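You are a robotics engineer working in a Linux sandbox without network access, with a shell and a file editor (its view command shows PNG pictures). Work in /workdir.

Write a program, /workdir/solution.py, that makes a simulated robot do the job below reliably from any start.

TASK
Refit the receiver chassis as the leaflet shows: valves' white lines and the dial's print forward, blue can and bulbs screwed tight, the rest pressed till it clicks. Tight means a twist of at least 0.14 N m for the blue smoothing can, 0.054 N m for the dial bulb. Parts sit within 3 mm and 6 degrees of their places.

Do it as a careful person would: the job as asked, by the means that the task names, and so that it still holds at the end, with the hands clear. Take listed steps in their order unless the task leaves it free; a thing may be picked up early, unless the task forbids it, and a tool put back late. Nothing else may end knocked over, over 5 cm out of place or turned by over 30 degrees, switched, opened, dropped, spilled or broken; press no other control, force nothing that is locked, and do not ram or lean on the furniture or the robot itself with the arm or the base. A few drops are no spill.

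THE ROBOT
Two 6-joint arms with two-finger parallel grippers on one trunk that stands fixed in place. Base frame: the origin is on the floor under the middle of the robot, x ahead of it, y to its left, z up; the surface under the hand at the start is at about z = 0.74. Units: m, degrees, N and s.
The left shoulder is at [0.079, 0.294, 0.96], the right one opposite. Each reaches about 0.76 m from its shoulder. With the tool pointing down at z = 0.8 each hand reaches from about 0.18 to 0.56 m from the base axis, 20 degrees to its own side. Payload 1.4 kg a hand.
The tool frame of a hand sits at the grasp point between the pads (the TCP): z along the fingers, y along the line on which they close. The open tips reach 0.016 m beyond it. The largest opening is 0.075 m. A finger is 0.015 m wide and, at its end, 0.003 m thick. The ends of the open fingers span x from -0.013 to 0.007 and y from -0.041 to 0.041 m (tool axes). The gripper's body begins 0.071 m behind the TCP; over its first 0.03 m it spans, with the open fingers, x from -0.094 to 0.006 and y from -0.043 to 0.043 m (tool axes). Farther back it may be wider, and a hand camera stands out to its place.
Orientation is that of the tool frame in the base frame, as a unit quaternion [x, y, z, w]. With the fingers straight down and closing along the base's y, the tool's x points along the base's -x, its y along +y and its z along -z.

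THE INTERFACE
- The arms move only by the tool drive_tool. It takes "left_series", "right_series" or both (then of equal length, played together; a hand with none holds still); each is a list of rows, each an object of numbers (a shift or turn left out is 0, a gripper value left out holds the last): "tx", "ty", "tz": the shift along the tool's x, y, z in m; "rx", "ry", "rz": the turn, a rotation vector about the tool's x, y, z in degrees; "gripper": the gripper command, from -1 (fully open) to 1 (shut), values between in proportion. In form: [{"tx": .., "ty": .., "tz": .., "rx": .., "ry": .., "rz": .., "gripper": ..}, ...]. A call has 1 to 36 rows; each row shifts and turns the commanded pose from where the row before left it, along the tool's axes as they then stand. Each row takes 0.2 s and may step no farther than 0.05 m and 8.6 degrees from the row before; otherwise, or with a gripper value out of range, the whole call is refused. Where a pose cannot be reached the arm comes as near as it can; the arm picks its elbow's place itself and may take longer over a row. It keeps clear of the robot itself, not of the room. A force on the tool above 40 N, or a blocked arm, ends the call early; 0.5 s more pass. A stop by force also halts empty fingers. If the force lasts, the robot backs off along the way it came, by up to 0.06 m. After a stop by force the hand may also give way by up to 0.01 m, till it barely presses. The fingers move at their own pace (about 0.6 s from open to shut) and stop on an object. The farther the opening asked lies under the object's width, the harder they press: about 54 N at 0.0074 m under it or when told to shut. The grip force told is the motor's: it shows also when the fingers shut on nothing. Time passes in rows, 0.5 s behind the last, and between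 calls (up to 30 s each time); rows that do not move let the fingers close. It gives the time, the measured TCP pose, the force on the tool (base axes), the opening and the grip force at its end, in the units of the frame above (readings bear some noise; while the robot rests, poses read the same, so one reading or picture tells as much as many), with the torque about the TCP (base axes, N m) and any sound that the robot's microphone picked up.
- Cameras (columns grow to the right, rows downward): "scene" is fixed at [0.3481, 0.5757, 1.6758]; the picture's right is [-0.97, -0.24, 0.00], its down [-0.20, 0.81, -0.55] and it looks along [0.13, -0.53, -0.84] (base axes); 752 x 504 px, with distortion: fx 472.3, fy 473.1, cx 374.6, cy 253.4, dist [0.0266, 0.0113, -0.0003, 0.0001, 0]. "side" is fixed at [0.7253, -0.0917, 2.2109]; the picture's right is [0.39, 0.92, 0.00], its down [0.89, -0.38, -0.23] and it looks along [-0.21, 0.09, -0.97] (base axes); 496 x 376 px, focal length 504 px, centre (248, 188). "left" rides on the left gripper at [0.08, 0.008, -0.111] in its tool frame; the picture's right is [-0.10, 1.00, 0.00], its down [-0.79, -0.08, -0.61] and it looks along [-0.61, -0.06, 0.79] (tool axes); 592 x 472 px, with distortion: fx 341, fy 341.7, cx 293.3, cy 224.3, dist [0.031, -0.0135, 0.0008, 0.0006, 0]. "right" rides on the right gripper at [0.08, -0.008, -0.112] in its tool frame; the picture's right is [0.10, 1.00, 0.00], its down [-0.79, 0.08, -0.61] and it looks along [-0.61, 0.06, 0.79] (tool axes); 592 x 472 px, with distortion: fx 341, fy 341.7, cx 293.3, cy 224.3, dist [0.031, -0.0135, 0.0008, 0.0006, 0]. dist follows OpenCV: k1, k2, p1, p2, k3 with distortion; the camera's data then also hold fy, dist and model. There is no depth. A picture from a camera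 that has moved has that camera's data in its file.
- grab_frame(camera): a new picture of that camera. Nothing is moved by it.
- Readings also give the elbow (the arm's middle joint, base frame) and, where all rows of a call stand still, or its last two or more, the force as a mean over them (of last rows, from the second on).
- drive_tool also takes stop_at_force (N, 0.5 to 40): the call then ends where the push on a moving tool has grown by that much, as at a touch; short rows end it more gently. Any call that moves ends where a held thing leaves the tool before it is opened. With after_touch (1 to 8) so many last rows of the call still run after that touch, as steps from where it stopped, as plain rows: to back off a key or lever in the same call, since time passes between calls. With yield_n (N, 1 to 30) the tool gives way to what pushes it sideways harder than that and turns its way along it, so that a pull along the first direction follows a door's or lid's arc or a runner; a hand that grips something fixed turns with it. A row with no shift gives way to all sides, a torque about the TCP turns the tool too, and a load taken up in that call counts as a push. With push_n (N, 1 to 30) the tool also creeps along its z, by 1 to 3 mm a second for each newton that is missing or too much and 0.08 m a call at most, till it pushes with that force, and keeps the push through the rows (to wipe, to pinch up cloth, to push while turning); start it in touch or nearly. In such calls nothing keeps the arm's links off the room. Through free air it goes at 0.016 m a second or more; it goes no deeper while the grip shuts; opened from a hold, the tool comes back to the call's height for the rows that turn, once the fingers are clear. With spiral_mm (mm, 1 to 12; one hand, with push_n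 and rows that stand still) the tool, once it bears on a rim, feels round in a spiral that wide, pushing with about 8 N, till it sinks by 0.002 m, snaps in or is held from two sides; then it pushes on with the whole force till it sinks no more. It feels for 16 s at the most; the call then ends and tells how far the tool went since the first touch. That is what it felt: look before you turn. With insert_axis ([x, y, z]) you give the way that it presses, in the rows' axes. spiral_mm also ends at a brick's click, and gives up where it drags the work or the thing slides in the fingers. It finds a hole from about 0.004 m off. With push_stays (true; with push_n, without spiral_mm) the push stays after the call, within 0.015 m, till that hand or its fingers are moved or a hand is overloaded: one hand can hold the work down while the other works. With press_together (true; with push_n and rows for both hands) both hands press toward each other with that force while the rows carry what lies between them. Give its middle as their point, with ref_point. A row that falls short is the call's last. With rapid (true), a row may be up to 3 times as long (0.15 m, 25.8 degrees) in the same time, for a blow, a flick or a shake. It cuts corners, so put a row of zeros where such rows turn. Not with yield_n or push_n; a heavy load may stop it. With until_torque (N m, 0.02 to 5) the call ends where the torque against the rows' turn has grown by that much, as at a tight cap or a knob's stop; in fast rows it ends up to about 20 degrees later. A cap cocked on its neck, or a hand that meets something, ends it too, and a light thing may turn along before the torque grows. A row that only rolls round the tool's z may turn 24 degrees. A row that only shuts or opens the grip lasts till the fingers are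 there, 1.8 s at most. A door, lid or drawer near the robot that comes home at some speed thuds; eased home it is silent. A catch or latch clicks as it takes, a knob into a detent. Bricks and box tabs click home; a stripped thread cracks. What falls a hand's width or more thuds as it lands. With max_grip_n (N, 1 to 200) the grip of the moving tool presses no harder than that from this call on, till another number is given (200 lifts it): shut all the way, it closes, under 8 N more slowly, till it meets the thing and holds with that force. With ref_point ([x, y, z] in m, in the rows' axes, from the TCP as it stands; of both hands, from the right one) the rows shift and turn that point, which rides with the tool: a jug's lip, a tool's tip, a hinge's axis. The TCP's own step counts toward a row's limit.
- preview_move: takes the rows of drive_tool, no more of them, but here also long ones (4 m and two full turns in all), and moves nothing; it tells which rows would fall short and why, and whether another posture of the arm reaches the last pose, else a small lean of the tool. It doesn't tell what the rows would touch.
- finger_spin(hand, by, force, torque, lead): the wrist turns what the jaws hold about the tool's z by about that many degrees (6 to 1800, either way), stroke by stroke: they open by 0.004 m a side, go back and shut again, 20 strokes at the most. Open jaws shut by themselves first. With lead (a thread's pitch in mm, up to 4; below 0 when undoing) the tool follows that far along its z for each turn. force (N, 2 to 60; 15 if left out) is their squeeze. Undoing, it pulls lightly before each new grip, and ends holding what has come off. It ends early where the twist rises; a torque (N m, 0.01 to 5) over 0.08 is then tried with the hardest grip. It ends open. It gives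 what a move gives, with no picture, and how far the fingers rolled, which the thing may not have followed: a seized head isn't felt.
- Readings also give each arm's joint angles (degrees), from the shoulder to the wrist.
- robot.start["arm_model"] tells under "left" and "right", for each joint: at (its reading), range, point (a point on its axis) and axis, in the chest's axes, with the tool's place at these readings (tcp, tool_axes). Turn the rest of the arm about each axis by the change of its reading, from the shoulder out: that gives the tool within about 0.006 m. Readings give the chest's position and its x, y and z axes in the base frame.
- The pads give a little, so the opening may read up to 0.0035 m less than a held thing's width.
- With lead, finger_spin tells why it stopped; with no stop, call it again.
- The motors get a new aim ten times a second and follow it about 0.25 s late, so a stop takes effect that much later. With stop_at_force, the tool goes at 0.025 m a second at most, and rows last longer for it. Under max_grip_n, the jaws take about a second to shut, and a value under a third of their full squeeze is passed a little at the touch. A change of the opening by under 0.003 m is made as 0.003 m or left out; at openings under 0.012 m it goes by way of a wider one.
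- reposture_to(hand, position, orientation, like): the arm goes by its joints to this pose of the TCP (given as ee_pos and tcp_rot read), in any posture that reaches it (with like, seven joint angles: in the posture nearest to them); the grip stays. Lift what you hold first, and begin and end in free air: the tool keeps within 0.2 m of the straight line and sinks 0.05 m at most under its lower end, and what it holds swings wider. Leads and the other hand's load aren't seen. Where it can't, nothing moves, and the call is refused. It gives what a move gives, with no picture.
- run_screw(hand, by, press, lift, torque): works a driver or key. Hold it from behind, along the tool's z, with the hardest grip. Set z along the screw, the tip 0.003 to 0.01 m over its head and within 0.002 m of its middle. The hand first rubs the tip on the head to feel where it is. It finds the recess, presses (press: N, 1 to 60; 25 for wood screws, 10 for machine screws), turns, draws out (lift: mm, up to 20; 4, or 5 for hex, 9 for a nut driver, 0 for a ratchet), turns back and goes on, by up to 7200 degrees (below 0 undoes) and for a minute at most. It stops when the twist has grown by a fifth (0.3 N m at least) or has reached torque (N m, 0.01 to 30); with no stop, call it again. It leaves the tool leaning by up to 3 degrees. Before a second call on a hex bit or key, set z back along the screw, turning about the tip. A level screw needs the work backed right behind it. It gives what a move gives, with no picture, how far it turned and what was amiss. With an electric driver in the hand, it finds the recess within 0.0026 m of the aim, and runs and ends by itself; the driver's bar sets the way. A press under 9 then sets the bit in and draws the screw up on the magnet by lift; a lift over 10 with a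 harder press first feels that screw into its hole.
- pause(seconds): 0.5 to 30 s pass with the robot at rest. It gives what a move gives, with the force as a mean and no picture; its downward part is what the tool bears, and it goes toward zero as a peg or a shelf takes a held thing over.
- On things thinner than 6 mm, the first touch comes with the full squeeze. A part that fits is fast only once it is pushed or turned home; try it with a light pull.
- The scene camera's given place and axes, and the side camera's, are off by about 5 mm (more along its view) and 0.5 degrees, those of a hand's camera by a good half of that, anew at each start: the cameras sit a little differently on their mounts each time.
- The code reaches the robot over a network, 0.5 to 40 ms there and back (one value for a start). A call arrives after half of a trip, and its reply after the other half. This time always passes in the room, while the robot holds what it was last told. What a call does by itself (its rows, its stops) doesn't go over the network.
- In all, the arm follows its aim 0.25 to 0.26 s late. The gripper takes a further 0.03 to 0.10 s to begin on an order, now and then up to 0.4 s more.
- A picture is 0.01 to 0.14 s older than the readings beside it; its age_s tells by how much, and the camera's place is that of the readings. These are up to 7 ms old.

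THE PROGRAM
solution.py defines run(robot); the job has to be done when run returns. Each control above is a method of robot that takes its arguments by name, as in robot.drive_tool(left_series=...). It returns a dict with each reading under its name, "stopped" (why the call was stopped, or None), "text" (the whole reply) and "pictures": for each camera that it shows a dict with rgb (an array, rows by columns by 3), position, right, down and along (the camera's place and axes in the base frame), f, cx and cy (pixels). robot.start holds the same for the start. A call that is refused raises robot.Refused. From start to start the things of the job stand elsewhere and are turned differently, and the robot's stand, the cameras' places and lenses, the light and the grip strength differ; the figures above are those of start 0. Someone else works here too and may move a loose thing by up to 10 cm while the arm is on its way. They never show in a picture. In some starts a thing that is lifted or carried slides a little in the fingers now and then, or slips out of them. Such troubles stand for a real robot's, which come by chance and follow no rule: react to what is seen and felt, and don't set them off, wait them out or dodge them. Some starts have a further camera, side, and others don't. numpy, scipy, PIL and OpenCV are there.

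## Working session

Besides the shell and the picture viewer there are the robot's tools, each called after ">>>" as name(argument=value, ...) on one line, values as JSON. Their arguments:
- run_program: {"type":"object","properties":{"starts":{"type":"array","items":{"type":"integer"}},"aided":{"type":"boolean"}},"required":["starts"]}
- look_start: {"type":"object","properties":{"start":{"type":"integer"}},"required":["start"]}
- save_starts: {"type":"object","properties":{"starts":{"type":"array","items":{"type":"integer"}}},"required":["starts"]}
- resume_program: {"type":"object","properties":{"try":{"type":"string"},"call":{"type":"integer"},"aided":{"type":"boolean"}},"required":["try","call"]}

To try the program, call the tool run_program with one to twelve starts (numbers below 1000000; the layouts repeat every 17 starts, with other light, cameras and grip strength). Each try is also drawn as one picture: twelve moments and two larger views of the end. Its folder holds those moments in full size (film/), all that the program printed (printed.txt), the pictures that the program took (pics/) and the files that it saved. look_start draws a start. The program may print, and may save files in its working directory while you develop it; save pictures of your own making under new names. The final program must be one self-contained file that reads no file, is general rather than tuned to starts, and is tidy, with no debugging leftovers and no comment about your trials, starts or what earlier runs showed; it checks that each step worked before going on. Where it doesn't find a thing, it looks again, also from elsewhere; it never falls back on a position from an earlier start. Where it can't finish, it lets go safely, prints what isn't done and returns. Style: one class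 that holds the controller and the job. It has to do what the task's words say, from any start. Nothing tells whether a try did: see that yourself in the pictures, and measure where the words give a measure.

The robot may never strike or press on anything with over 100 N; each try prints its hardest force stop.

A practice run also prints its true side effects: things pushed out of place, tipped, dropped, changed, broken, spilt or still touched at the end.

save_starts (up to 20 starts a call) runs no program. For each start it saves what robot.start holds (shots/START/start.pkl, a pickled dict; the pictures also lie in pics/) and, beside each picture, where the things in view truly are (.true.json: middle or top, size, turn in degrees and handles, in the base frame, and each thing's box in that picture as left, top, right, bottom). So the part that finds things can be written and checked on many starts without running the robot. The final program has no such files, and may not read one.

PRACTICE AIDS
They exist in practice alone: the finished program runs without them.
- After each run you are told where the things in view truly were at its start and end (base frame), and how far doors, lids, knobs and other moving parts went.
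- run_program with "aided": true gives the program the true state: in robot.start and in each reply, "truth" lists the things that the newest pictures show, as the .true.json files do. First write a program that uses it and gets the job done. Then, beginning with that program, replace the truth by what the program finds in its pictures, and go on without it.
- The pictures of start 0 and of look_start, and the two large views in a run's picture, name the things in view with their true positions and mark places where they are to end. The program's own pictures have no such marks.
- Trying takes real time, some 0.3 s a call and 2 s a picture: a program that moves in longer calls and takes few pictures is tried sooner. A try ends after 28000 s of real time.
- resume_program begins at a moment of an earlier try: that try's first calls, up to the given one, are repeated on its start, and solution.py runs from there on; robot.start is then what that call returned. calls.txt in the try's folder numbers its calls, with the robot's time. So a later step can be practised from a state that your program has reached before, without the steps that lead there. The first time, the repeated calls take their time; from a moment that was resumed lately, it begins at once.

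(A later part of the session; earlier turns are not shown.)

View /workdir/v/a.png

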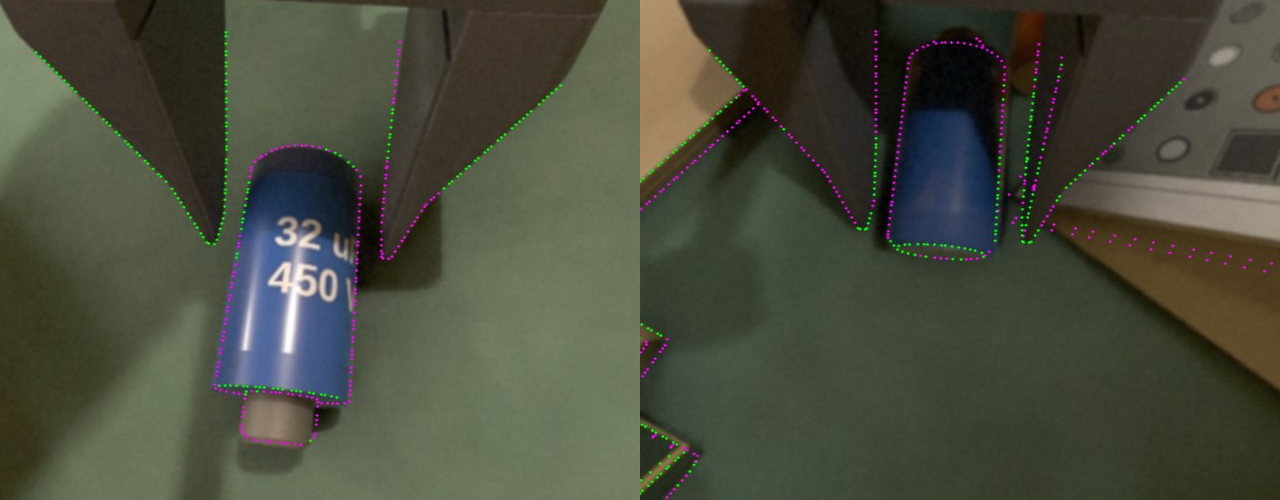

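```bash
cd /workdir && ls && wc -l src/* && cat build.sh ed.py
```

```text
__pycache__
arg.txt
ba0.py
ba1.py
build.sh
camposes.pkl
cl.py
core.py
dev.py
ed.py
ev.sh
ev2.sh
fr.npy
lg.sh
lib0.py
log.txt
mont.py
my
off0.py
params.pkl
pics
pmodel.py
r22.sh
runs
sec.sh
shots
solution.py
src
src_021
src_025
src_030
src_034
st.py
start0
t1.py
t10.py
t11.py
t12.py
t13.py
t14.py
t15.py
t16.py
t17.py
t18.py
t19.py
t2.py
t20.py
t21.py
t22.py
t23.py
t24.py
t25.py
t26.py
t27.py
t28.py
t29.py
t3.py
t30.py
t31.py
t32.py
t33.py
t4.py
t5.py
t6.py
t7.py
t8.py
t9.py
tab.py
tq.py
tq2.py
tr.py
v
x1.py
x2.py
x3.py
xcan.py
xdrop.py
xfull.py
zo.py
zoom.py
  543 src/a_geom.py
  250 src/b_models.py
   44 src/c0_head.py
  152 src/c_track.py
  133 src/d_move.py
  100 src/e_look.py
  197 src/f_find.py
  102 src/g_plan.py
  216 src/h_work.py
   90 src/j_job.py
    4 src/zz_run.txt
 1831 total
#!/bin/bash
# build.sh [extra files appended]
cd /workdir; cat src/a_geom.py src/b_models.py src/c0_head.py src/c_track.py src/d_move.py $(ls src/[e-z]_*.py 2>/dev/null) > core.py; cat core.py "$@" > solution.py; python -m py_compile solution.py
def sub(f,a,b):
    f='/workdir/'+f; s=open(f).read(); assert s.count(a)==1,(f,a,s.count(a)); open(f,'w').write(s.replace(a,b))
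def method(f,name,new):
    """replace a whole def (method or function) by new text"""
    import re
    f='/workdir/'+f; s=open(f).read()
    m=re.search(r'^( *)def '+name+r'\(',s,re.M); assert m,name
    ind=m.group(1); rest=s[m.end():]
    e=re.search(r'\n\n+(?= {0,%d}[^ \n])'%len(ind),rest)
    end=m.end()+(e.start() if e else len(rest.rstrip('\n')))
    open(f,'w').write(s[:m.start()]+new.strip('\n')+s[end:])
```

```bash
cd /workdir && cat src/a_geom.py src/b_models.py src/c0_head.py
```

```text
"""Refit a valve receiver's chassis with two soft-jointed arms.

Simple solid models of the things are fitted to the edges in the pictures. One
Kalman filter turns these fits into the places of the things, of the parts in
the fingers and of the hands themselves, whose readings are off. The parts are
then fitted in the leaflet's order: each is lined up by sight, set in lightly,
and pressed till it is heard to click or turned till the twist has grown.
"""

import itertools
from collections import Counter
from contextlib import suppress
from functools import partial
from types import SimpleNamespace as Data

import cv2
import numpy as np
from scipy.spatial import ConvexHull
from scipy.spatial.distance import cdist
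from scipy.spatial.transform import Rotation

MM = 0.001
DEG = np.pi / 180
UP = np.array([0.0, 0.0, 1.0])
HANDS = ("left", "right")


# ---------------------------------------------------------------- rigid frames

def rot(vector):
    return cv2.Rodrigues(np.asarray(vector, float))[0]


def rotvec(matrix):
    return Rotation.from_matrix(matrix).as_rotvec()


def frame(rotation=None, origin=(0, 0, 0)):
    out = np.eye(4)
    if rotation is not None:
        out[:3, :3] = rotation
    out[:3, 3] = origin
    return out


def level(origin, yaw=0.0):
    """An upright frame, turned by yaw degrees."""
    return frame(rot(UP * yaw * DEG), origin)


def inv(pose):
    return frame(pose[:3, :3].T, -pose[:3, :3].T @ pose[:3, 3])


def carry(pose, points):
    return np.asarray(points) @ pose[:3, :3].T + pose[:3, 3]


def nudge(six):
    """The frame of a shift and a rotation vector."""
    return frame(rot(six[3:]), six[:3])


def as_six(pose):
    return np.r_[pose[:3, 3], rotvec(pose[:3, :3])]


def adjoint(pose):
    """Turns a small nudge of this frame into the same motion in the room's axes."""
    turn = pose[:3, :3]
    return np.block([[turn, np.cross(pose[:3, 3], turn.T).T], [0 * turn, turn]])


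def shifted(pose, by):
    return frame(pose[:3, :3], pose[:3, 3] + by)


def apart(first, second):
    """How far two frames are from each other: millimetres and degrees."""
    six = as_six(inv(first) @ second)
    return length(six[:3]) / MM, length(six[3:]) / DEG


def heading_of(vector):
    return np.arctan2(vector[1], vector[0]) / DEG


def yaw_of(pose):
    return heading_of(pose[:, 0])


def tilt_of(pose):
    return np.arccos(np.clip(pose[2, 2], -1, 1)) / DEG


def wrap(degrees):
    return (degrees + 180) % 360 - 180


def length(vectors):
    return np.linalg.norm(vectors, axis=-1)


def lattice(reaches, step):
    """Shifts, step mm apart, out to so many mm along each axis."""
    return np.array(list(itertools.product(*(np.arange(-(r // step), r // step + 1) for r in reaches)))) * step * MM


def unit(vectors):
    return vectors / (length(vectors)[..., None] + 1e-12)


# ---------------------------------------------------------------- solids
# A shape is a list of solids. Each solid carries points along its edges, one
# row each: place, tangent, the two faces' normals, crease flag, edge length.

def edge_rows(points, tangents, first, second, crease, step):
    columns = [np.broadcast_to(c, points.shape) for c in (points, tangents, first, second)]
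    return np.hstack(columns + [np.tile([float(crease), step], (len(points), 1))])


def lathe(colour, profile, at=(0, 0, 0), trust=1.0, shiny=False):
    """An upright turned solid. The profile (mm) runs (radius, height) from the
    bottom up the outside; a third entry changes the colour from there on. A
    shiny solid may look lighter or darker than what lies behind it."""
    at = np.array(at) * MM
    rz = np.array([p[:2] for p in profile], float) * MM
    colours = []
    for point in profile[:-1]:
        colour = point[2] if len(point) > 2 else colour
        colours.append(colour)
    run = np.diff(rz, axis=0)
    normal = unit(run[:, ::-1] * [1, -1])
    rows = []
    for i, (radius, height) in enumerate(rz):
        if radius < 0.5 * MM:
            continue
        a, b = max(i - 1, 0), min(i, len(run) - 1)
        count = int(2 * np.pi * radius / MM) + 4
        angle = np.arange(count) * 2 * np.pi / count
        out = np.c_[np.cos(angle), np.sin(angle), 0 * angle]
        crease = a == b or normal[a] @ normal[b] < 0.55 or colours[a] != colours[b]
        rows.append(edge_rows(at + out * radius + UP * height, np.cross(UP, out),
                              out * normal[a, 0] + UP * normal[a, 1],
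                              out * normal[b, 0] + UP * normal[b, 1],
                              crease, 2 * np.pi * radius / count))
    middle = (rz[:, 1].min() + rz[:, 1].max()) / 2
    return Data(planes=None, at=at, rz=rz[:-1], run=run, normal=normal, trust=trust, shiny=shiny,
                colours=np.array(colours, float), edges=np.vstack(rows),
                centre=at + UP * middle, reach=length(rz - [0, middle]).max())


def hull(colour, corners, trust=1.0):
    """The convex solid over the corners (mm)."""
    corners = np.array(list(corners), float) * MM
    mesh = ConvexHull(corners)
    rows = []
    for a, neighbours in enumerate(mesh.neighbors):
        for k, b in enumerate(neighbours):
            first, second = mesh.equations[a, :3], mesh.equations[b, :3]
            if b < a or first @ second > 0.99999:
                continue
            p, q = corners[np.sort(np.delete(mesh.simplices[a], k))]
            count = int(length(q - p) / MM) + 1
            points = p + np.outer((np.arange(count) + 0.5) / count, q - p)
            rows.append(edge_rows(points, unit(q - p), first, second, first @ second < 0.55,
                                  length(q - p) / count))
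    centre = (corners.min(0) + corners.max(0)) / 2
    return Data(planes=np.unique(mesh.equations.round(8), axis=0), trust=trust, shiny=False,
                colours=np.array([colour], float), edges=np.vstack(rows),
                centre=centre, reach=length(corners - centre).max())


def block(colour, xs, ys, zs, at=(0, 0, 0), trust=1.0):
    return hull(colour, np.array(list(itertools.product(xs, ys, zs))) + at, trust)


def hit_solid(solid, eye, rays):
    """Where unit rays meet a solid: distance, surface normal and colour."""
    if solid.planes is not None:
        normals = solid.planes[:, :3]
        slope = rays @ normals.T
        t = -(normals @ eye + solid.planes[:, 3]) / np.where(slope == 0, 1e-12, slope)
        entry = np.where(slope < 0, t, -np.inf)
        near, far = entry.max(1), np.where(slope >= 0, t, np.inf).min(1)
        return (np.where((near < far) & (near > 0), near, np.inf), normals[entry.argmax(1)],
                np.repeat(solid.colours, len(rays), 0))
    o = eye - solid.at
    nr, nz = solid.normal.T
    dx, dy, dz = rays.T[:, :, None]
    rest = (solid.normal * solid.rz).sum(1) - nz * o[2]
    a = nr ** 2 * (dx ** 2 + dy ** 2) - (nz * dz) ** 2 + 1e-15
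    b = nr ** 2 * (o[0] * dx + o[1] * dy) + rest * nz * dz
    root = np.sqrt(np.maximum(b * b - a * (nr ** 2 * (o[0] ** 2 + o[1] ** 2) - rest ** 2), 0))
    t = np.stack([(-b - root) / a, (-b + root) / a])
    r = np.hypot(o[0] + t * dx, o[1] + t * dy) - solid.rz[:, 0]
    z = o[2] + t * dz - solid.rz[:, 1]
    along = (r * solid.run[:, 0] + z * solid.run[:, 1]) / (solid.run ** 2).sum(1)
    on = (np.abs(r * nr + z * nz) < 1e-6) & (along >= 0) & (along <= 1) & (t > 0)
    t = np.where(on, t, np.inf).min(0)
    face, t = t.argmin(1), t.min(1)
    out = unit((o + np.minimum(t, 9)[:, None] * rays) * [1, 1, 0])
    return t, out * nr[face, None] + UP * nz[face, None], solid.colours[face]


def cast(scene, rays, light=UP):
    """Trace unit rays through a scene {name: (shape, pose in the camera)}: for
    each the distance, the colour in this light and the number of the thing met."""
    depth, owner = np.full(len(rays), np.inf), np.full(len(rays), -1)
    colour = np.tile(np.array(BACKDROP, float), (len(rays), 1))
    for number, (shape, pose) in enumerate(scene.values()):
        eye, local = inv(pose)[:3, 3], rays @ pose[:3, :3]
        for solid in shape:
            to = solid.centre - eye
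            near = np.flatnonzero(np.maximum(local @ to, 0) ** 2 > to @ to - solid.reach ** 2)
            if len(near):
                t, normal, paint = hit_solid(solid, eye, local[near])
                front = t < depth[near]
                near = near[front]
                depth[near], owner[near] = t[front], number
                colour[near] = paint[front] * (0.72 + 0.28 * normal[front] @ (light @ pose[:3, :3]))[:, None]
    return depth, colour, owner


def contour(solid, eye):
    """The creases and silhouette of a solid that face the eye: place, tangent, length."""
    rows = solid.edges
    view = eye - rows[:, :3]
    first, second = (view * rows[:, 6:9]).sum(1) > 0, (view * rows[:, 9:12]).sum(1) > 0
    found = [rows[(first != second) | (first & (rows[:, 12] > 0))][:, [0, 1, 2, 3, 4, 5, 13]]]
    if solid.planes is None:
        o = eye - solid.at
        for (r, z), (dr, dz) in zip(solid.rz, solid.run):
            cosine = (r + dr / dz * (o[2] - z)) / np.hypot(o[0], o[1]) if dz > 1e-5 else 2
            if abs(cosine) < 1:
                count = int(np.hypot(dr, dz) / MM) + 1
                along = (np.arange(count)[:, None] + 0.5) / count
                for angle in np.arctan2(o[1], o[0]) + np.arccos(cosine) * np.array([-1, 1]):
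                    out = np.array([np.cos(angle), np.sin(angle), 0])
                    run = out * dr + UP * dz
                    found.append(np.c_[solid.at + out * r + UP * z + along * run,
                                       np.tile(np.r_[unit(run), length(run) / count], (count, 1))])
    return np.vstack(found)


# ---------------------------------------------------------------- pictures

def make_view(picture, camera):
    """A picture with its lens, its given place and its colour gradients."""
    u, _, v = np.linalg.svd(np.array([picture["right"], picture["down"], picture["along"]]).T)
    return softened(Data(image=np.asarray(picture["rgb"], np.float32), camera=camera + " camera",
                         pose=frame(u @ v, picture["position"]),
                         focal=np.float32([picture["f"], picture.get("fy", picture["f"])]),
                         centre=np.float32([picture["cx"], picture["cy"]]),
                         dist=np.float32(picture.get("dist", np.zeros(5)))), 0.7)


def softened(view, blur):
    """The view, blurred by so many pixels, with its gradients and its grain."""
    image = cv2.GaussianBlur(view.image, (0, 0), blur)
    slope = [cv2.Sobel(image, cv2.CV_32F, *order, scale=0.125) for order in ((1, 0), (0, 1))]
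    size = np.sqrt((slope[0] ** 2 + slope[1] ** 2).sum(2))
    return Data(**{**vars(view), "image": image, "slope": slope, "size": size,
                   "grain": 1.0 + 1.5 * float(np.percentile(size[::3, ::3], 35))})


def painted_out(view, points):
    """The view without the thing that these points (in the camera) outline."""
    mask = np.zeros(view.size.shape, np.uint8)
    cv2.fillConvexPoly(mask, cv2.convexHull(project(view, points).round().astype(np.int32)), 1)
    image = cv2.inpaint(view.image.astype(np.uint8), cv2.dilate(mask, np.ones((5, 5))), 3, cv2.INPAINT_TELEA)
    return softened(Data(**{**vars(view), "image": image.astype(np.float32)}), 0.1)


def project(view, points):
    depth = np.maximum(points[..., 2], 1e-3)
    x, y = np.clip(points[..., 0] / depth, -1.5, 1.5), np.clip(points[..., 1] / depth, -1.5, 1.5)
    k1, k2, p1, p2 = view.dist[:4]
    r = x * x + y * y
    k = 1 + k1 * r + k2 * r * r
    bent = [x * k + 2 * p1 * x * y + p2 * (r + 2 * x * x), y * k + p1 * (r + 2 * y * y) + 2 * p2 * x * y]
    return np.stack(bent, -1) * view.focal + view.centre


def lens_slope(view, points):
    """How pixels move with their points: (point, 2, 3)."""
    here = project(view, points)
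    return np.stack([project(view, points + step) - here for step in np.eye(3) * 1e-5], -1) / 1e-5


def rays_of(view, pixels):
    flat = ((np.asarray(pixels, float) - view.centre) / view.focal).reshape(-1, 1, 2)
    flat = cv2.undistortPoints(flat, np.eye(3), view.dist).reshape(-1, 2)
    return unit(np.c_[flat, np.ones(len(flat))])


def in_picture(view, pixels, margin=3):
    return ((pixels > margin) & (pixels < np.array(view.size.shape[::-1]) - 1 - margin)).all(-1)


def sample(image, pixels):
    return cv2.remap(image, pixels.astype(np.float32), None, cv2.INTER_LINEAR)


def expected_edges(view, scene, name, spacing):
    """The edge points of one thing that the camera should see, about spacing
    pixels apart, with their normals and the change of colour across them."""
    shape, pose = scene[name]
    eye = inv(pose)[:3, 3]
    rows = [contour(solid, eye) for solid in shape]
    solid = np.repeat(np.arange(len(shape)), [len(r) for r in rows])
    trust, rows = np.array([s.trust for s in shape])[solid], np.vstack(rows)
    points = carry(pose, rows[:, :3])
    pixels = project(view, points)
    run = project(view, carry(pose, rows[:, :3] + rows[:, 3:6] * rows[:, 6:])) - pixels
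    walked = np.cumsum(length(run) * trust * (in_picture(view, pixels) & (points[:, 2] > 0.02)))
    keep = np.flatnonzero(np.diff(walked // spacing, prepend=0))
    if not len(keep):
        return None
    pixels, normals = pixels[keep], unit(run[keep, ::-1] * [1, -1])
    sides = rays_of(view, np.r_[pixels - 0.8 * normals, pixels + 0.8 * normals])
    depth, colour, owner = (np.array(np.split(a, 2)) for a in cast(scene, sides, view.pose[2, :3]))
    own, nearer = owner == list(scene).index(name), 0.985 * length(points[keep]) - depth
    step = colour[1] - colour[0]
    shiny = np.array([s.shiny for s in shape])[solid[keep]] & (owner[0] != owner[1])
    weight = np.clip(length(step) / 70, 0.5 * shiny, 1)
    grazed = own & ~own[::-1] & (len(shape) < 6)  # a simple shape does not hide its own outline
    seen = (nearer < np.where(grazed, 0.025, 0.003)).all(0) & own.any(0) & (weight > 0.17)
    if not seen.any():
        return None
    return Data(points=rows[keep[seen], :3], pixels=pixels[seen], normals=normals[seen],
                step=unit(step[seen]), weight=weight[seen], open=((owner < 0).any(0) | shiny)[seen])


def edge_response(view, edges, pixels, strict=False):
    """How strongly the picture changes as expected at pixels (edge, trial, 2):
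    the plain gradient, and its share of all change there (at most 1)."""
    across = sum(sample(view.slope[k], pixels) * edges.normals[:, None, k, None] for k in (0, 1))
    plain = (across * edges.step[:, None]).sum(2)
    if not strict:
        plain = np.where(edges.open[:, None], length(across), plain)
    return plain, plain / (sample(view.size, pixels) + view.grain)


def match_edges(view, edges, pixels, reach):
    """Seek each edge along its normal: the offset in pixels and how sure it is."""
    offsets = np.arange(-reach - 0.5, reach + 0.6, 0.5)
    plain, share = edge_response(view, edges, pixels[:, None] + offsets[:, None] * edges.normals[:, None])
    before, here, after = plain[:, :-2], plain[:, 1:-1], plain[:, 2:]
< truncated lines 350-571 >
...trust=0),
               lathe((75, 68, 60), [(14.4, 77), (12.3, 84), (7, 90), (0, 92)], trust=0.5, shiny=True)] + white_line(67)
SCREEN = [lathe(TIN, [(20.1, 0), (20.1, 62), (17.4, 62, (70, 68, 62)), (17.4, 0)], shiny=True)]
COIL_CAN = [lathe(BROWN, [(0, 0), (7.7, 0), (9.7, 2), (9.7, 9, COPPER), (16.7, 9.2), (16.7, 63), (15, 66),
                          (3, 66, BLACK), (0, 66)])]
BLUE_CAN = [lathe(ZINC, [(0, 0), (6.5, 0), (8.5, 2), (8.5, 9.5, BLUE), (15.8, 9.7), (15.8, 67),
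                         (13, 70, STEEL), (0, 70)])]
DRUM = [lathe(BRASS, [(0, 0), (5.5, 0), (6, 0.5), (6, 11.7, CREAM), (25, 11.7), (25, 16.8, BLACK), (25, 18.8, CREAM),
                      (25, 23.8), (5.8, 23.8, BRASS), (0, 23.8)])]
PLUG = [lathe(BRASS, [(0, 0), (5, 0), (7, 2), (7, 8.3, GREEN), (10.8, 8.3), (10.8, 24), (9.8, 25), (0, 25)])]
BULB = [lathe(BRASS, [(0, 0), (1.5, 0), (4.6, 3.2), (4.6, 14), (0, 14)]),
        lathe((195, 190, 175), [(5.1, 14), (7.7, 19), (7.3, 26.7), (4.5, 31), (0, 31)], shiny=True)]
DIAL = [block((24, 26, 20), (-2, 2), (-74.8, 74.8), (0, 56)), block(RED, (-2.4, -2.2), (-2, 2), (2, 54)),
        *(block(GOLD, (-2.2, -2), (y - 0.9, y + 0.9), (2.4, 53.6), trust=0.5) for y in (-70.3, 70.3)),
        *(block(GOLD, (-2.2, -2), (-69.4, 69.4), (z - 0.9, z + 0.9), trust=0.3) for z in (3.3, 52.7))]
STAND = [block(WOOD, (-19.8, 19.8), (-50, 50), (0, 17.7))]
LEAFLET = [hull((205, 190, 165),
                [(x, y, z) for y in (-212, 212) for x, z in ((0, 2), (3, 0), (146, 262), (149, 260))], 0.3)]
BENCH = [block(MAT, (-400, 400), (-480, 480), (-1, 0), trust=0.15),
         block(WOOD, (-700, 420), (-900, -472), (0, 700), trust=0)]


def part(shape, hand, seat, rest, rim, width, grip, pad=4, over=0, keyed=False, clicks=True, twist=0.0,
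         turns=np.arange(-180, 180, 7.5), skews=(0,), backs=(0,)):
    opening = max(width + 14, 28) * MM
    return Data(**locals())


# The leaflet's steps, in their order. seat: where the part's foot ends on the chassis; rest and
# rim: the heights at which it stands loosely and at which it enters; width and grip: across the
# jaws, and the height to hold it at; pad: how far beyond the TCP it is held; over: how far it
# slides down a valve before it enters; twist: the torque that counts as tight.
PARTS = {
    "gold valve": part(valve(GOLD, 82), "left", (BACK_ROW, -2, 42.3), 50.5, 54, 30.5, 44, keyed=True),
    "red valve": part(valve(RED, 82), "left", (BACK_ROW, 128, 42.3), 50.5, 54, 30.5, 44, keyed=True),
    "first screen": part(SCREEN, "left", (BACK_ROW, 128, 42), 44, 54, 40, 46, over=72),
    "second screen": part(SCREEN, "left", (BACK_ROW, -2, 42), 44, 54, 40, 46, over=72),
    "first coil can": part(COIL_CAN, "right", (BACK_ROW, 63, 42.5), 44, 52, 33.5, 52),
    "second coil can": part(COIL_CAN, "right", (BACK_ROW, -67.1, 42.5), 44, 52, 33.5, 52),
    "black valve": part(valve(BLACK, 86), "left", (MIDDLE_ROW, -66, 42.3), 50.5, 54, 30.5, 46, keyed=True),
    "glass valve": part(GLASS_VALVE, "left", (MIDDLE_ROW, -2, 42.3), 50.5, 54, 30.5, 50, keyed=True),
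    "grey valve": part(valve(GREY, 74), "left", (MIDDLE_ROW, 62, 42.3), 50.5, 54, 30.5, 40, keyed=True),
    "blue can": part(BLUE_CAN, "right", (MIDDLE_ROW, -130, 42.7), 48, 53, 31.6, 56, twist=0.14),
    "tuning drum": part(DRUM, "left", (MIDDLE_ROW, 128, 71), 72, 82, 50, 20, pad=9),
    "voltage plug": part(PLUG, "right", (FRONT_ROW, -142, 42), 44, 51, 21.4, 20, pad=12),
    "first bulb": part(BULB, "right", (FRONT_ROW, 102, 56), 59.5, 66.5, 15, 23, pad=10, twist=0.054),
    "second bulb": part(BULB, "right", (FRONT_ROW, -102, 56), 59.5, 66.5, 15, 23, pad=10, twist=0.054),
    "dial glass": part(DIAL, "right", (-73.3, 0, 42), 42, 66, 4, 49, keyed=True, clicks=False, turns=(-90, 90),
                       skews=range(-20, 21, 4), backs=(0, 35)),
}

# The racks, and the places (mm) of the holes that are cut in them for the parts.
RACKS = {
    "valve tray": {"gold valve": (-64, -33), "red valve": (0, -33), "black valve": (64, -33),
                   "tuning drum": (-64, 33), "grey valve": (0, 33), "glass valve": (64, 33)},
    "can tray": {"second bulb": (-64, -33), "blue can": (0, -33), "second coil can": (64, -33),
                 "first bulb": (-64, 33), "voltage plug": (0, 33), "first coil can": (64, 33)},
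    "dial stand": {"dial glass": (0, 0)},
}
HOLE_FLOOR = 6
SCREW_GRIP = 42  # N: the pads slip before a thread can strip
SLIDE, SWIVEL = (2, 0.3, 7, 0.5, 1, 0.5), (3, 0.3, 7, 1, 7, 1)  # mm and degrees: how a part may shift between the pads
SCREENS = ["first screen", "second screen"]
HANDY_SPOTS = ((0.32, 0.05), (0.3, 0.13), (0.32, -0.05))  # where both arms reach the mat with ease
NOWHERE = level((0, 0, -500))


def tray_shape(rack):
    shape = [block(WOOD, (-92, 92), (-60, 60), (0, 15))]
    for name, hole in RACKS[rack].items():
        radius = PARTS[name].shape[0].rz[2, 0] / MM + 1
        shape.append(lathe((110, 78, 45), [(radius, 15.1), (0, 15.1)], hole + (0,), trust=0.7))
    return shape


def chassis_shape():
    def ring(colour, name, outer, inner, top, floor=()):
        profile = [(outer, DECK), (outer, top), (inner + 1.3, top), (inner, top - 1.3), (inner, DECK + 0.2), *floor]
        return lathe(colour, profile, PARTS[name].seat[:2] + (0,))

    tuner = (MIDDLE_ROW, 128, 0)
    shape = [block(STEEL, (-94, 94), (-161.5, 161.5), (4.2, DECK), trust=0.5),
             block((125, 112, 95), (-22, 22), (-22, 22), (69.3, 70.8), tuner),
             block((80, 75, 65), (-22, 22), (-22, 22), (DECK, 43.5), tuner, trust=0.3),
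             lathe((70, 65, 60), [(17, DECK), (17, 69.3)], tuner, trust=0),
             lathe(BRASS, [(2.9, 70.8), (2.9, 81.1), (1.9, 82.1), (0, 82.1)], tuner),
             block(BLACK, (33.9, 87.4), (-157.9, -104.3), (47.9, 73.7)),
             block(BLACK, (38, 83.4), (-154, -108.3), (73.7, 88), trust=0),
             ring(ZINC, "blue can", 14.9, 8.2, 52.9), ring(BROWN, "voltage plug", 12.8, 7.7, 51)]
    shape += [ring(BROWN, name, 16.9, 13.5, 53.8, [(0, DECK + 0.2)]) for name in PARTS if "valve" in name]
    shape += [ring(IVORY, name, 17, 9.8, 51.7) for name in PARTS if "coil" in name]
    for side in (1, -1):
        shape.append(lathe(BROWN, [(6.7, DECK), (6.7, 55.8, BRASS), (7.5, 55.8), (7.5, 66.6),
                                   (4.7, 66.6, BROWN), (4.7, 55.8), (0, 55.8)], (FRONT_ROW, side * 102, 0)))
        shape += [block(BLACK, (face * 2.8, face * 5.4), (side * 62.1, side * 79.5), (DECK, 65.9), (-73.3, 0, 0))
                  for face in (1, -1)]
    return shape


def finger_shape(side):
    tip = [(3.7, 0.2, 15.7), (-7.1, 0.2, 17.2), (3.7, 2.6, 15.7), (-7.1, 2.6, 17.2)]
    knuckle = [(3.7, 0.2, -11), (3.7, 7.4, -11), (-19.3, 0.2, 4.2), (-19.3, 4.2, 4.2)]
    root = [(3.7, 24.3, -51.6), (-54.9, 0.2, -51.6), (-54.9, 20, -51.6), (3.7, 0.2, -51.6)]
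    return [hull(GRIPPER, np.array(tip + knuckle) * [1, side, 1]),
            hull(GRIPPER, np.array(knuckle + root) * [1, side, 1]),
            block(GRIPPER, (-70, 4), (0, side * 25), (-70, -50), trust=0)]


CHASSIS = chassis_shape()
PALM = [block(GRIPPER, (-94, 7), (-50, 50), (-110, -59), trust=0)]
LIMB = [block(GRIPPER, (-60, 60), (-60, 60), (-60, 60), trust=0)]
FINGERS = {side: finger_shape(side) for side in (1, -1)}


def fixture(shape, hands, xs, ys, yaws=(0, -22, 22)):
    return Data(shape=shape, hands=hands, places=[level((x, y, TABLE_Z), yaw) for yaw in yaws for y in ys for x in xs])


# What stands on the bench, which hands look at it, and the middles of the fields in which it is sought.
FIXTURES = {
    "chassis": fixture(CHASSIS, HANDS, (0.57, 0.39, 0.75), (0, -0.18, 0.18)),
    "leaflet": fixture(LEAFLET, (), (0.75,), (0, -0.18, 0.18)),
    "valve tray": fixture(tray_shape("valve tray"), ("left",), (0.52, 0.34, 0.7), (0.2, 0.38)),
    "first screen": fixture(SCREEN, ("left",), (0.52, 0.34, 0.7), (0.38, 0.2, 0.02), (0,)),
    "second screen": fixture(SCREEN, ("left",), (0.52, 0.34, 0.7), (0.38, 0.2, 0.02), (0,)),
    "can tray": fixture(tray_shape("can tray"), ("right",), (0.52, 0.34, 0.7), (-0.2, -0.38)),
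    "dial stand": fixture(STAND, ("right",), (0.52, 0.34, 0.7), (-0.38, -0.2), range(-135, -20, 22)),
}
FIELD = (35, 35, 0, 0, 0, 4)  # mm and degrees: the spread of one such field
POSTURES = [(0, 0), (180, 0), *itertools.product((40, 70, 90, 110), range(0, 360, 20))]  # tilt and yaw after a fall


# ---------------------------------------------------------------- room and stray things

def outline_points(shape, every):
    return np.vstack([solid.edges[::every, :3] for solid in shape])


FINGER_POINTS = np.vstack([outline_points(FINGERS[1][:1], 5), outline_points(FINGERS[1][1:], 10)])
BODY_POINTS = np.vstack([
    outline_points(PALM + [block(GRIPPER, (-78, -10), (-34, 34), (-200, -110))], 14),
    outline_points([block(GRIPPER, (-10, 85), (-10, 10), (-127, -117))], 9),
    carry(frame(rot((0, -38 * DEG, 0)), np.array([88, 0, -121]) * MM),
          outline_points([block(GRIPPER, (-13, 13), (-21, 21), (-13, 13))], 5))])


def hand_points(gap):
    """Points on the hand and its camera, for keeping clear of things."""
    finger = FINGER_POINTS + [0, gap / 2, 0]
    return np.vstack([finger, finger * [1, -1, 1], BODY_POINTS])


def distance_to(solid, points):
    if solid.planes is not None:
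        beyond = points @ solid.planes[:, :3].T + solid.planes[:, 3]
    else:
        ends = np.vstack([solid.rz, solid.rz + solid.run])
        x, y, z = (points - solid.at).T
        beyond = np.c_[np.hypot(x, y) - ends[:, 0].max(), z - ends[:, 1].max(), ends[:, 1].min() - z]
    return length(np.maximum(beyond, 0)) + np.minimum(beyond.max(1), 0)


def clearance(obstacles, points, enough=0.05):
    """The least distance from the points to the obstacles (shape, inverse pose)."""
    for shape, back in obstacles:
        local = carry(back, points)
        for solid in shape:
            near = local[length(local - solid.centre) < solid.reach + max(enough, 0)]
            if len(near):
                enough = min(enough, distance_to(solid, near).min())
    return enough


def hold_on(spec, lean, turn, back=0):
    """The tool's pose against a part that it holds, so many mm short of its middle."""
    pads = level(UP * spec.grip * MM, turn) @ frame(leaning(0, lean), (-back * MM, 0, 0))
    return pads @ level(np.array([4, 0, -spec.pad]) * MM)


def is_tight(twists, wanted):
    """Whether the twists read show more than friction can feign: once far more than wanted, or lastingly more."""
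    grown = np.array(twists[-5:]) - min(np.median(twists), 0.12)
    return grown[-1] > 1.7 * wanted + 0.05 or grown.sum() / 5 > wanted + 0.035


def middle_of(shape):
    return UP * outline_points(shape, 4)[:, 2].max() / 2


def tipped(shape, middle, tilt, yaw):
    """The pose of a thing with its middle at a point and its top tilted toward the heading yaw."""
    return level(middle, yaw) @ frame(rot((0, tilt * DEG, 0))) @ level(-middle_of(shape))


def resting(shape, spot, tilt, yaw):
    """The pose of a tilted thing that rests on a spot."""
    pose = tipped(shape, spot, tilt, yaw)
    return shifted(pose, UP * (spot[2] - carry(pose, outline_points(shape, 4))[:, 2].min()))


def likeliest(views, shape, poses, shifts):
    """Each pose at the shift that suits the studied views best, the best first. Things mostly stand or lie level."""
    found = []
    for pose in poses:
        worth = np.mean([likeness(view, shape, pose, shifts) for view in views], 0)
        worth -= 20 * np.maximum(TABLE_Z - 0.002 - carry(pose, outline_points(shape, 4))[:, 2].min() - shifts[:, 2], 0)
        usual = np.interp(tilt_of(pose), (0, 15, 65, 83, 93, 105, 150, 180), (1, 0, 0, 1, 1, 0, 0, -1))
        pose = shifted(pose, shifts[worth.argmax()])
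        found.append(Data(worth=worth.max() + 0.06 * usual, pose=pose, middle=carry(pose, middle_of(shape))))
    return sorted(found, key=lambda guess: -guess.worth)


def pinned_down(views, shape, middle):
    """How a thing lies that several studied views show near a point."""
    for shifts in (lattice((35, 35, 49), 7), lattice((9, 9, 9), 3)):
        guesses = likeliest(views, shape, [tipped(shape, middle, *posture) for posture in POSTURES], shifts)
        middle = guesses[0].middle
    guesses = guesses[:12] + likeliest(views, shape, [tipped(shape, middle, 0, 0)], lattice((12, 12, 12), 2))
    for angle, step in ((8, 2), (5, 1.5), (3, 1)):
        nods = [frame(rot(axis * angle * DEG / MM), middle_of(shape)) @ level(-middle_of(shape))
                for axis in lattice((1, 1, 0), 1)]
        guesses = [likeliest(views, shape, guess.pose @ nods, lattice([step] * 3, step))[0] for guess in guesses]
    return max(guesses, key=lambda guess: guess.worth)


class Trouble(Exception):
    """A step did not work out."""


class Halted(Trouble):
    """An arm did not get to where it was sent."""


class ChassisRefit:
    """Sees the bench, drives both arms and fits the parts in the leaflet's order."""

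    def __init__(self, robot):
        self.robot = robot
        self.nodes, self.arms, self.cov = {}, {}, np.zeros((0, 0))
        self.done, self.threaded, self.missed, self.astray, self.hunted = set(), set(), set(), set(), set()
        self.sounds, self.entered, self.grasp = "", None, None
        self.unread = {name for name in PARTS if "valve" in name}
        self.seats = {name: spec.seat for name, spec in PARTS.items()}
        start = robot.start
        chest = frame(np.array(start["chest axes"]).T, start["chest position"])
        self.add("bench", None, level((0.6, 0, TABLE_Z)), BENCH, (10, 10, 0, 0, 0, 0.5))
        self.fixed = [camera for camera in ("scene", "side") if camera in start["pictures"]]
        for camera in self.fixed:
            view = make_view(start["pictures"][camera], camera)
            self.add(view.camera, None, view.pose, spread=(4, 4, 7, 0.4, 0.4, 0.4))
        for hand in HANDS:
            arm = self.arms[hand] = make_arm(start["arm_model"][hand], chest)
            arm.slot, arm.errors = self.new_slot(len(ARM_SPREAD)), ARM_ERRORS.copy()
            self.cov[arm.slot, arm.slot] = np.diag(ARM_SPREAD ** 2)
            arm.aim = arm.read = reading(start, hand)
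            arm.mount = inv(arm.read) @ make_view(start["pictures"][hand], hand).pose
            arm.holds, arm.droop, arm.doubt = None, np.zeros(6), 1.0
            self.add(hand + " flange", hand, np.eye(4), spread=(1.2, 1.2, 1.2, 0.2, 0.2, 0.2))
            self.add(hand + " hand", hand + " flange", np.eye(4), PALM, PLAY)
            self.add(hand + " camera", hand + " hand", arm.mount, spread=(2.5, 2.5, 3, 0.3, 0.3, 0.3))
        for name, spec in FIXTURES.items():
            self.add(name, None, NOWHERE, spec.shape)
            for child, hole in RACKS.get(name, {}).items():
                self.add(child, name, level(np.r_[hole, HOLE_FLOOR] * MM), self.shape_of(child),
                         (0.6, 0.6, 0, 0.5, 0.5, 0))
        self.take(start)
```

```bash
cd /workdir && sed -n 340,543p src/a_geom.py; sed -n 1,30p src/b_models.py
```

```text
    if not strict:
        plain = np.where(edges.open[:, None], length(across), plain)
    return plain, plain / (sample(view.size, pixels) + view.grain)


def match_edges(view, edges, pixels, reach):
    """Seek each edge along its normal: the offset in pixels and how sure it is."""
    offsets = np.arange(-reach - 0.5, reach + 0.6, 0.5)
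    plain, share = edge_response(view, edges, pixels[:, None] + offsets[:, None] * edges.normals[:, None])
    before, here, after = plain[:, :-2], plain[:, 1:-1], plain[:, 2:]
    sure = np.where((here >= before) & (here > after) & (share[:, 1:-1] > 0.3), share[:, 1:-1], 0)
    best = (sure * np.exp(-0.5 * (offsets[1:-1] / reach) ** 2)).argmax(1)
    row = np.arange(len(best))
    low, high = plain[row, np.maximum(best - 1, 0)], plain[row, np.minimum(best + 3, len(offsets) - 1)]
    fine = np.clip(0.5 * (high - low) / np.maximum(2 * here[row, best] - low - high, 1e-6), -0.5, 0.5)
    return offsets[best + 1] + fine, sure[row, best]


def tone(colours):
    """Two hues and a lightness, each in steps that shade and gloss hardly account for."""
    red, green, blue = np.moveaxis(np.log(colours + 20), -1, 0)
    return np.stack([(red - green) / 0.13, (blue - green) / 0.16, (red + green + blue) / 1.5], -1).astype(np.float32)


def studied(view, scene, camera):
    """The view with, for each pixel, its tone, how odd that is for the known scene, and the scene's depth."""
    rays = rays_of(view, np.argwhere(view.size >= 0)[:, ::-1])
    depth, colour, owner = cast(scene, rays)
    off = tone(view.image).reshape(-1, 3) - tone(colour)
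    tint, kinds = np.median(off, 0), owner + 100 * (unit(colour) @ [1, 30, 900]).round()
    for kind in np.unique(kinds):
        off[kinds == kind] -= np.clip(np.median(off[kinds == kind], 0), tint - 1.5, tint + 1.5)
    depth = np.minimum(depth, 9)
    behind, aside, _ = carry(inv(scene["leaflet"][1]), rays * depth[:, None]).T
    pictured = (behind > -0.03) & (np.abs(aside) < 0.23)  # the leaflet shows parts, too
    odd, depth = np.float32([np.where(pictured, 0.5, length(off)), depth]).reshape(2, *view.size.shape)
    return Data(**vars(view), tones=np.dstack([tone(view.image) - tint, odd]), depth=depth, back=inv(camera))


def likeness(view, shape, pose, shifts):
    """How well a studied view shows a thing that is not in the known scene, at each shift of this pose."""
    scene, size = {"thing": (shape, view.back @ pose)}, length(np.ptp(outline_points(shape, 9), axis=0))
    middle = carry(view.back @ pose, middle_of(shape))

    def shown(points):
        points = np.float32(points)[:, None] + np.float32(shifts @ view.back[:3, :3].T)
        pixels = project(view, points)
        return pixels, sample(view.depth, pixels) > length(points) - 0.012

    rays = unit(middle + size * lattice((500, 500, 0), 40))
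    opaque = [solid for solid in shape if solid.trust]
    depth, colour, owner = cast({"thing": (opaque, view.back @ pose)}, rays, view.pose[2, :3])
    edges = expected_edges(view, scene, "thing", size * view.focal[0] / length(middle) / 28)
    if edges is None:
        return np.zeros(len(shifts))
    pixels, visible = shown(rays[owner == 0] * depth[owner == 0, None])
    tones, wanted = sample(view.tones, pixels), np.float32(tone(colour[owner == 0]) * (0.7, 0.7, 1) + (0, 0, 0.3))
    alike = np.exp(-((tones[..., :3] - wanted[:, None]) ** 2).sum(2) / 5) * np.minimum(tones[..., 3] / 1.6, 1)
    inside = ((alike - 0.35) * visible).sum(0)
    pixels, visible = shown(carry(view.back @ pose, edges.points))
    return inside / 200 + edges.weight @ ((edge_response(view, edges, pixels)[1] - 0.45) * visible) / 70


# ---------------------------------------------------------------- arms

# An arm's errors: six joint offsets, four sags (per N m), and the misalignment of its foot.
ARM_ERRORS = np.r_[np.zeros(6), np.array([0.04, 0.12, 0.3, 1.2]) * DEG, np.zeros(6)]
ARM_SPREAD = np.r_[np.array([0.7, 0.7, 1, 1.5, 1.8, 2, 0.05, 0.1, 0.3, 0.7]) * DEG, [2.5 * MM] * 3, [0.7 * DEG] * 3]
PLAY = np.array([1.5, 1.5, 1.5, 0.3, 0.3, 0.3])  # mm and degrees by which a hand strays beyond that
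STIFFNESS = np.array([80, 80, 80, 10, 10, 10]) * DEG  # N m for each degree that a joint is held back
STRETCHED = 20  # the least angle asked of an elbow
WIGGLE = np.array([0.6, 0.9, -0.9, 1.2, 1.2, 1.2])  # degrees that free each joint of its friction


def make_arm(model, chest):
    """An arm's six moving joints, in the base frame."""
    real = [0, 1, 3, 4, 5, 6]
    u, _, v = np.linalg.svd(np.array(model["tool_axes"]).T)
    return Data(real=real, at=np.array(model["at"])[real], range=np.array(model["range"])[real],
                points=carry(chest, np.array(model["point"])[real]),
                axes=unit(np.array(model["axis"])[real]) @ chest[:3, :3].T,
                tool=chest @ frame(u @ v, model["tcp"]))


def chain(arm, joints):
    """The tool's pose, and each joint's axis and a point on it."""
    pose, axes, points = np.eye(4), [], []
    for axis, point, angle in zip(arm.axes, arm.points, (joints - arm.at) * DEG):
        axes.append(pose[:3, :3] @ axis)
        points.append(carry(pose, point))
        turn = rot(axis * angle)
        pose = pose @ frame(turn, point - turn @ point)
    return pose @ arm.tool, np.array(axes), np.array(points)


def joint_terms(arm, joints):
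    """Each joint's error is a fixed offset plus a sag under the weight beyond it."""
    tool, axes, points = chain(arm, joints)
    places = np.vstack([points[1:], carry(tool, (-0.044, 0, -0.09))])
    weights = 9.81 * np.triu(np.tile([0, 1.2, 0.9, 0.4, 0.4, 0.6], (6, 1)))
    lever = weights @ places - weights.sum(1)[:, None] * points
    load = lever[:, 0] * axes[:, 1] - lever[:, 1] * axes[:, 0]
    return np.hstack([np.eye(6), np.diag(load)[:, 1:5]])


def solve_arm(arm, pose):
    """The joint angles for a tool pose, and the degrees to spare (below 0: out of reach)."""
    wrist = carry(pose, (-0.044, 0, -0.1663))
    out = wrist - arm.points[0]
    swing = np.arctan2(out[1], out[0])
    local = rot(-swing * UP) @ pose[:3, :3]
    lean, pitch = np.arcsin(np.clip(local[1, 2], -1, 1)), np.arctan2(local[0, 2], local[2, 2]) % (2 * np.pi)
    roll = yaw_of((rot((0, pitch, 0)) @ rot((-lean, 0, 0))).T @ local)
    far = np.hypot(out[0], out[1]) - 0.02 - 0.074 * np.sin(pitch)
    high = wrist[2] - arm.points[1, 2] - 0.074 * np.cos(pitch)
    upper, fore = length(np.diff(arm.points[1:4], axis=0))
    cosine = (far ** 2 + high ** 2 - upper ** 2 - fore ** 2) / (2 * upper * fore)
    bend = np.arccos(np.clip(cosine, -1, 1))
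    shoulder = (np.arctan2(far, high) - np.arctan2(fore * np.sin(bend), upper + fore * np.cos(bend))) / DEG
    elbow, side = bend / DEG + 13.76, -np.sign(arm.axes[0, 2])
    joints = np.array([-side * swing / DEG, shoulder, elbow, pitch / DEG - shoulder - elbow,
                       90 + side * lean / DEG, -side * roll])
    stretch = (upper + fore - np.hypot(far, high)) / MM
    return joints, min((joints - arm.range[:, 0]).min(), (arm.range[:, 1] - joints).min(), stretch / 2)


def limb(arm, pose):
    """Points along the arm from the elbow to the tool."""
    points = np.vstack([chain(arm, solve_arm(arm, pose)[0])[2][2:], pose[:3, 3]])
    return np.linspace(points[:-1], points[1:], 6).reshape(-1, 3)


def bent(arm, aim, by=0):
    """The pose that results when the joints are turned on from this one, within their ranges."""
    joints = np.clip(solve_arm(arm, aim)[0] + by, arm.range[:, 0] + 0.3, arm.range[:, 1] - 0.3)
    joints[2] = max(joints[2], STRETCHED)
    return chain(arm, joints)[0]


def shaken(arm, aims):
    """These poses with a wiggle of the joints that fades at the end: it lets their friction go."""
    sizes = [0.4] * (len(aims) - 1) + [1, 0.8, 0.6, 0.45, 0.3, 0.15, 0]
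    return [bent(arm, aims[min(k, len(aims) - 1)], WIGGLE * size * (-1) ** (len(aims) - 1 - k))
            for k, size in enumerate(sizes)]


def loaded(arm, aim, force, point):
    """The aim that makes the soft joints, held at a pose, bear on a point with this force."""
    _, axes, points = chain(arm, solve_arm(arm, aim)[0])
    return bent(arm, aim, np.cross(axes, point - points) @ force / STIFFNESS)


def leaning(yaw, lean):
    """The tool's orientation with level jaws, leaning from straight down toward the heading yaw."""
    return rot(yaw * DEG * UP) @ rot((0, -lean * DEG, 0)) @ np.diag([-1.0, 1.0, -1.0])


def reading(reply, hand):
    return frame(Rotation.from_quat(reply[hand + "_tcp_rot"]).as_matrix(), reply[hand + "_ee_pos"])


def other_than(hand):
    return HANDS[hand == HANDS[0]]


def fingers_of(hand):
    return [hand + " first finger", hand + " second finger"]


def straight(start, end, step, turn=7):
    """Poses on the straight way, at most step metres and turn degrees apart."""
    shift, spin = end[:3, 3] - start[:3, 3], rotvec(end[:3, :3] @ start[:3, :3].T)
    count = int(max(length(shift) / step, length(spin) / DEG / turn)) + 1
    return [frame(rot(spin * u) @ start[:3, :3], start[:3, 3] + shift * u)
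            for u in np.arange(1, count + 1) / count]


def swung(arm, start, end, step, turn=7):
    """Poses on the way that turns all joints evenly."""
    first, last = solve_arm(arm, start)[0], solve_arm(arm, end)[0]
    way = [start] + [chain(arm, joints)[0] for joints in np.linspace(first, last, 120)[1:-1]] + [end]
    poses = [start]
    for here, beyond in zip(way, way[1:]):
        six = as_six(inv(poses[-1]) @ beyond)
        if length(six[:3]) > step or length(six[3:]) > turn * DEG:
            poses += straight(poses[-1], here, step, turn)
    return poses[1:] + straight(poses[-1], end, step, turn)


def eased(arm, pose, point, spare):
    """The pose, leaning out or in about a point as far as it takes to have that much reach to spare."""
    axis, best = unit(np.cross(pose[:3, 3] - arm.points[0], UP)), (-np.inf, pose)
    for lean in sorted(np.arange(-45, 45, 0.5), key=abs):
        leant = frame(rot(axis * lean * DEG), point) @ shifted(pose, -point)
        best = max(best, (solve_arm(arm, leant)[1], leant), key=lambda tried: tried[0])
        if best[0] >= spare:
            break
    return best[1]


def raised(arm, pose, height):
    """The pose lifted to a height, leaning as the reach there demands."""
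    lifted = shifted(pose, UP * (height - pose[2, 3]))
    return eased(arm, lifted, lifted[:3, 3], 3)


# ---------------------------------------------------------------- what the things look like
# Sizes in mm. Every thing has its origin under its middle, x to its back, y to the left.

STEEL, BROWN, IVORY, ZINC = (150, 148, 138), (50, 26, 18), (215, 208, 188), (95, 88, 78)
BRASS, BLACK, MAT, WOOD = (165, 118, 25), (32, 31, 29), (65, 95, 68), (175, 132, 88)
COPPER, BLUE, GREEN, CREAM = (170, 70, 25), (35, 58, 135), (35, 95, 55), (225, 200, 150)
TIN, RED, GOLD, GREY = (175, 172, 160), (185, 28, 22), (170, 128, 32), (118, 116, 114)
GRIPPER, BACKDROP = (45, 43, 40), (175, 155, 125)

TABLE_Z = 0.74
DECK, BACK_ROW, MIDDLE_ROW, FRONT_ROW = 42, 58.7, -9.3, -71.3


def white_line(top):
    return [block(IVORY, (-15.5, -15.3), (-1.55, 1.55), (25.8, top)),
            block(IVORY, (-13.2, -13), (-1.55, 1.55), (11, 17.8))]


def valve(colour, height):
    return [lathe(BROWN, [(0, 0), (12.9, 0), (12.9, 17.8, colour), (14.9, 25.8), (15.25, height / 2 + 6),
                          (13.7, height - 19.7), (10.1, height - 10.8), (3.2, height - 6.2, BRASS),
                          (3.2, height - 0.4), (0, height - 0.4)])] + white_line(height - 31)


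GLASS_VALVE = [lathe(BROWN, [(0, 0), (12.9, 0), (12.9, 17.8), (0, 17.8)]),
               lathe((110, 105, 92), [(12.9, 17.8), (14.9, 25.8), (15.25, 52), (14.4, 77), (0, 77)], trust=0),
               lathe((75, 68, 60), [(14.4, 77), (12.3, 84), (7, 90), (0, 92)], trust=0.5, shiny=True)] + white_line(67)
SCREEN = [lathe(TIN, [(20.1, 0), (20.1, 62), (17.4, 62, (70, 68, 62)), (17.4, 0)], shiny=True)]
```

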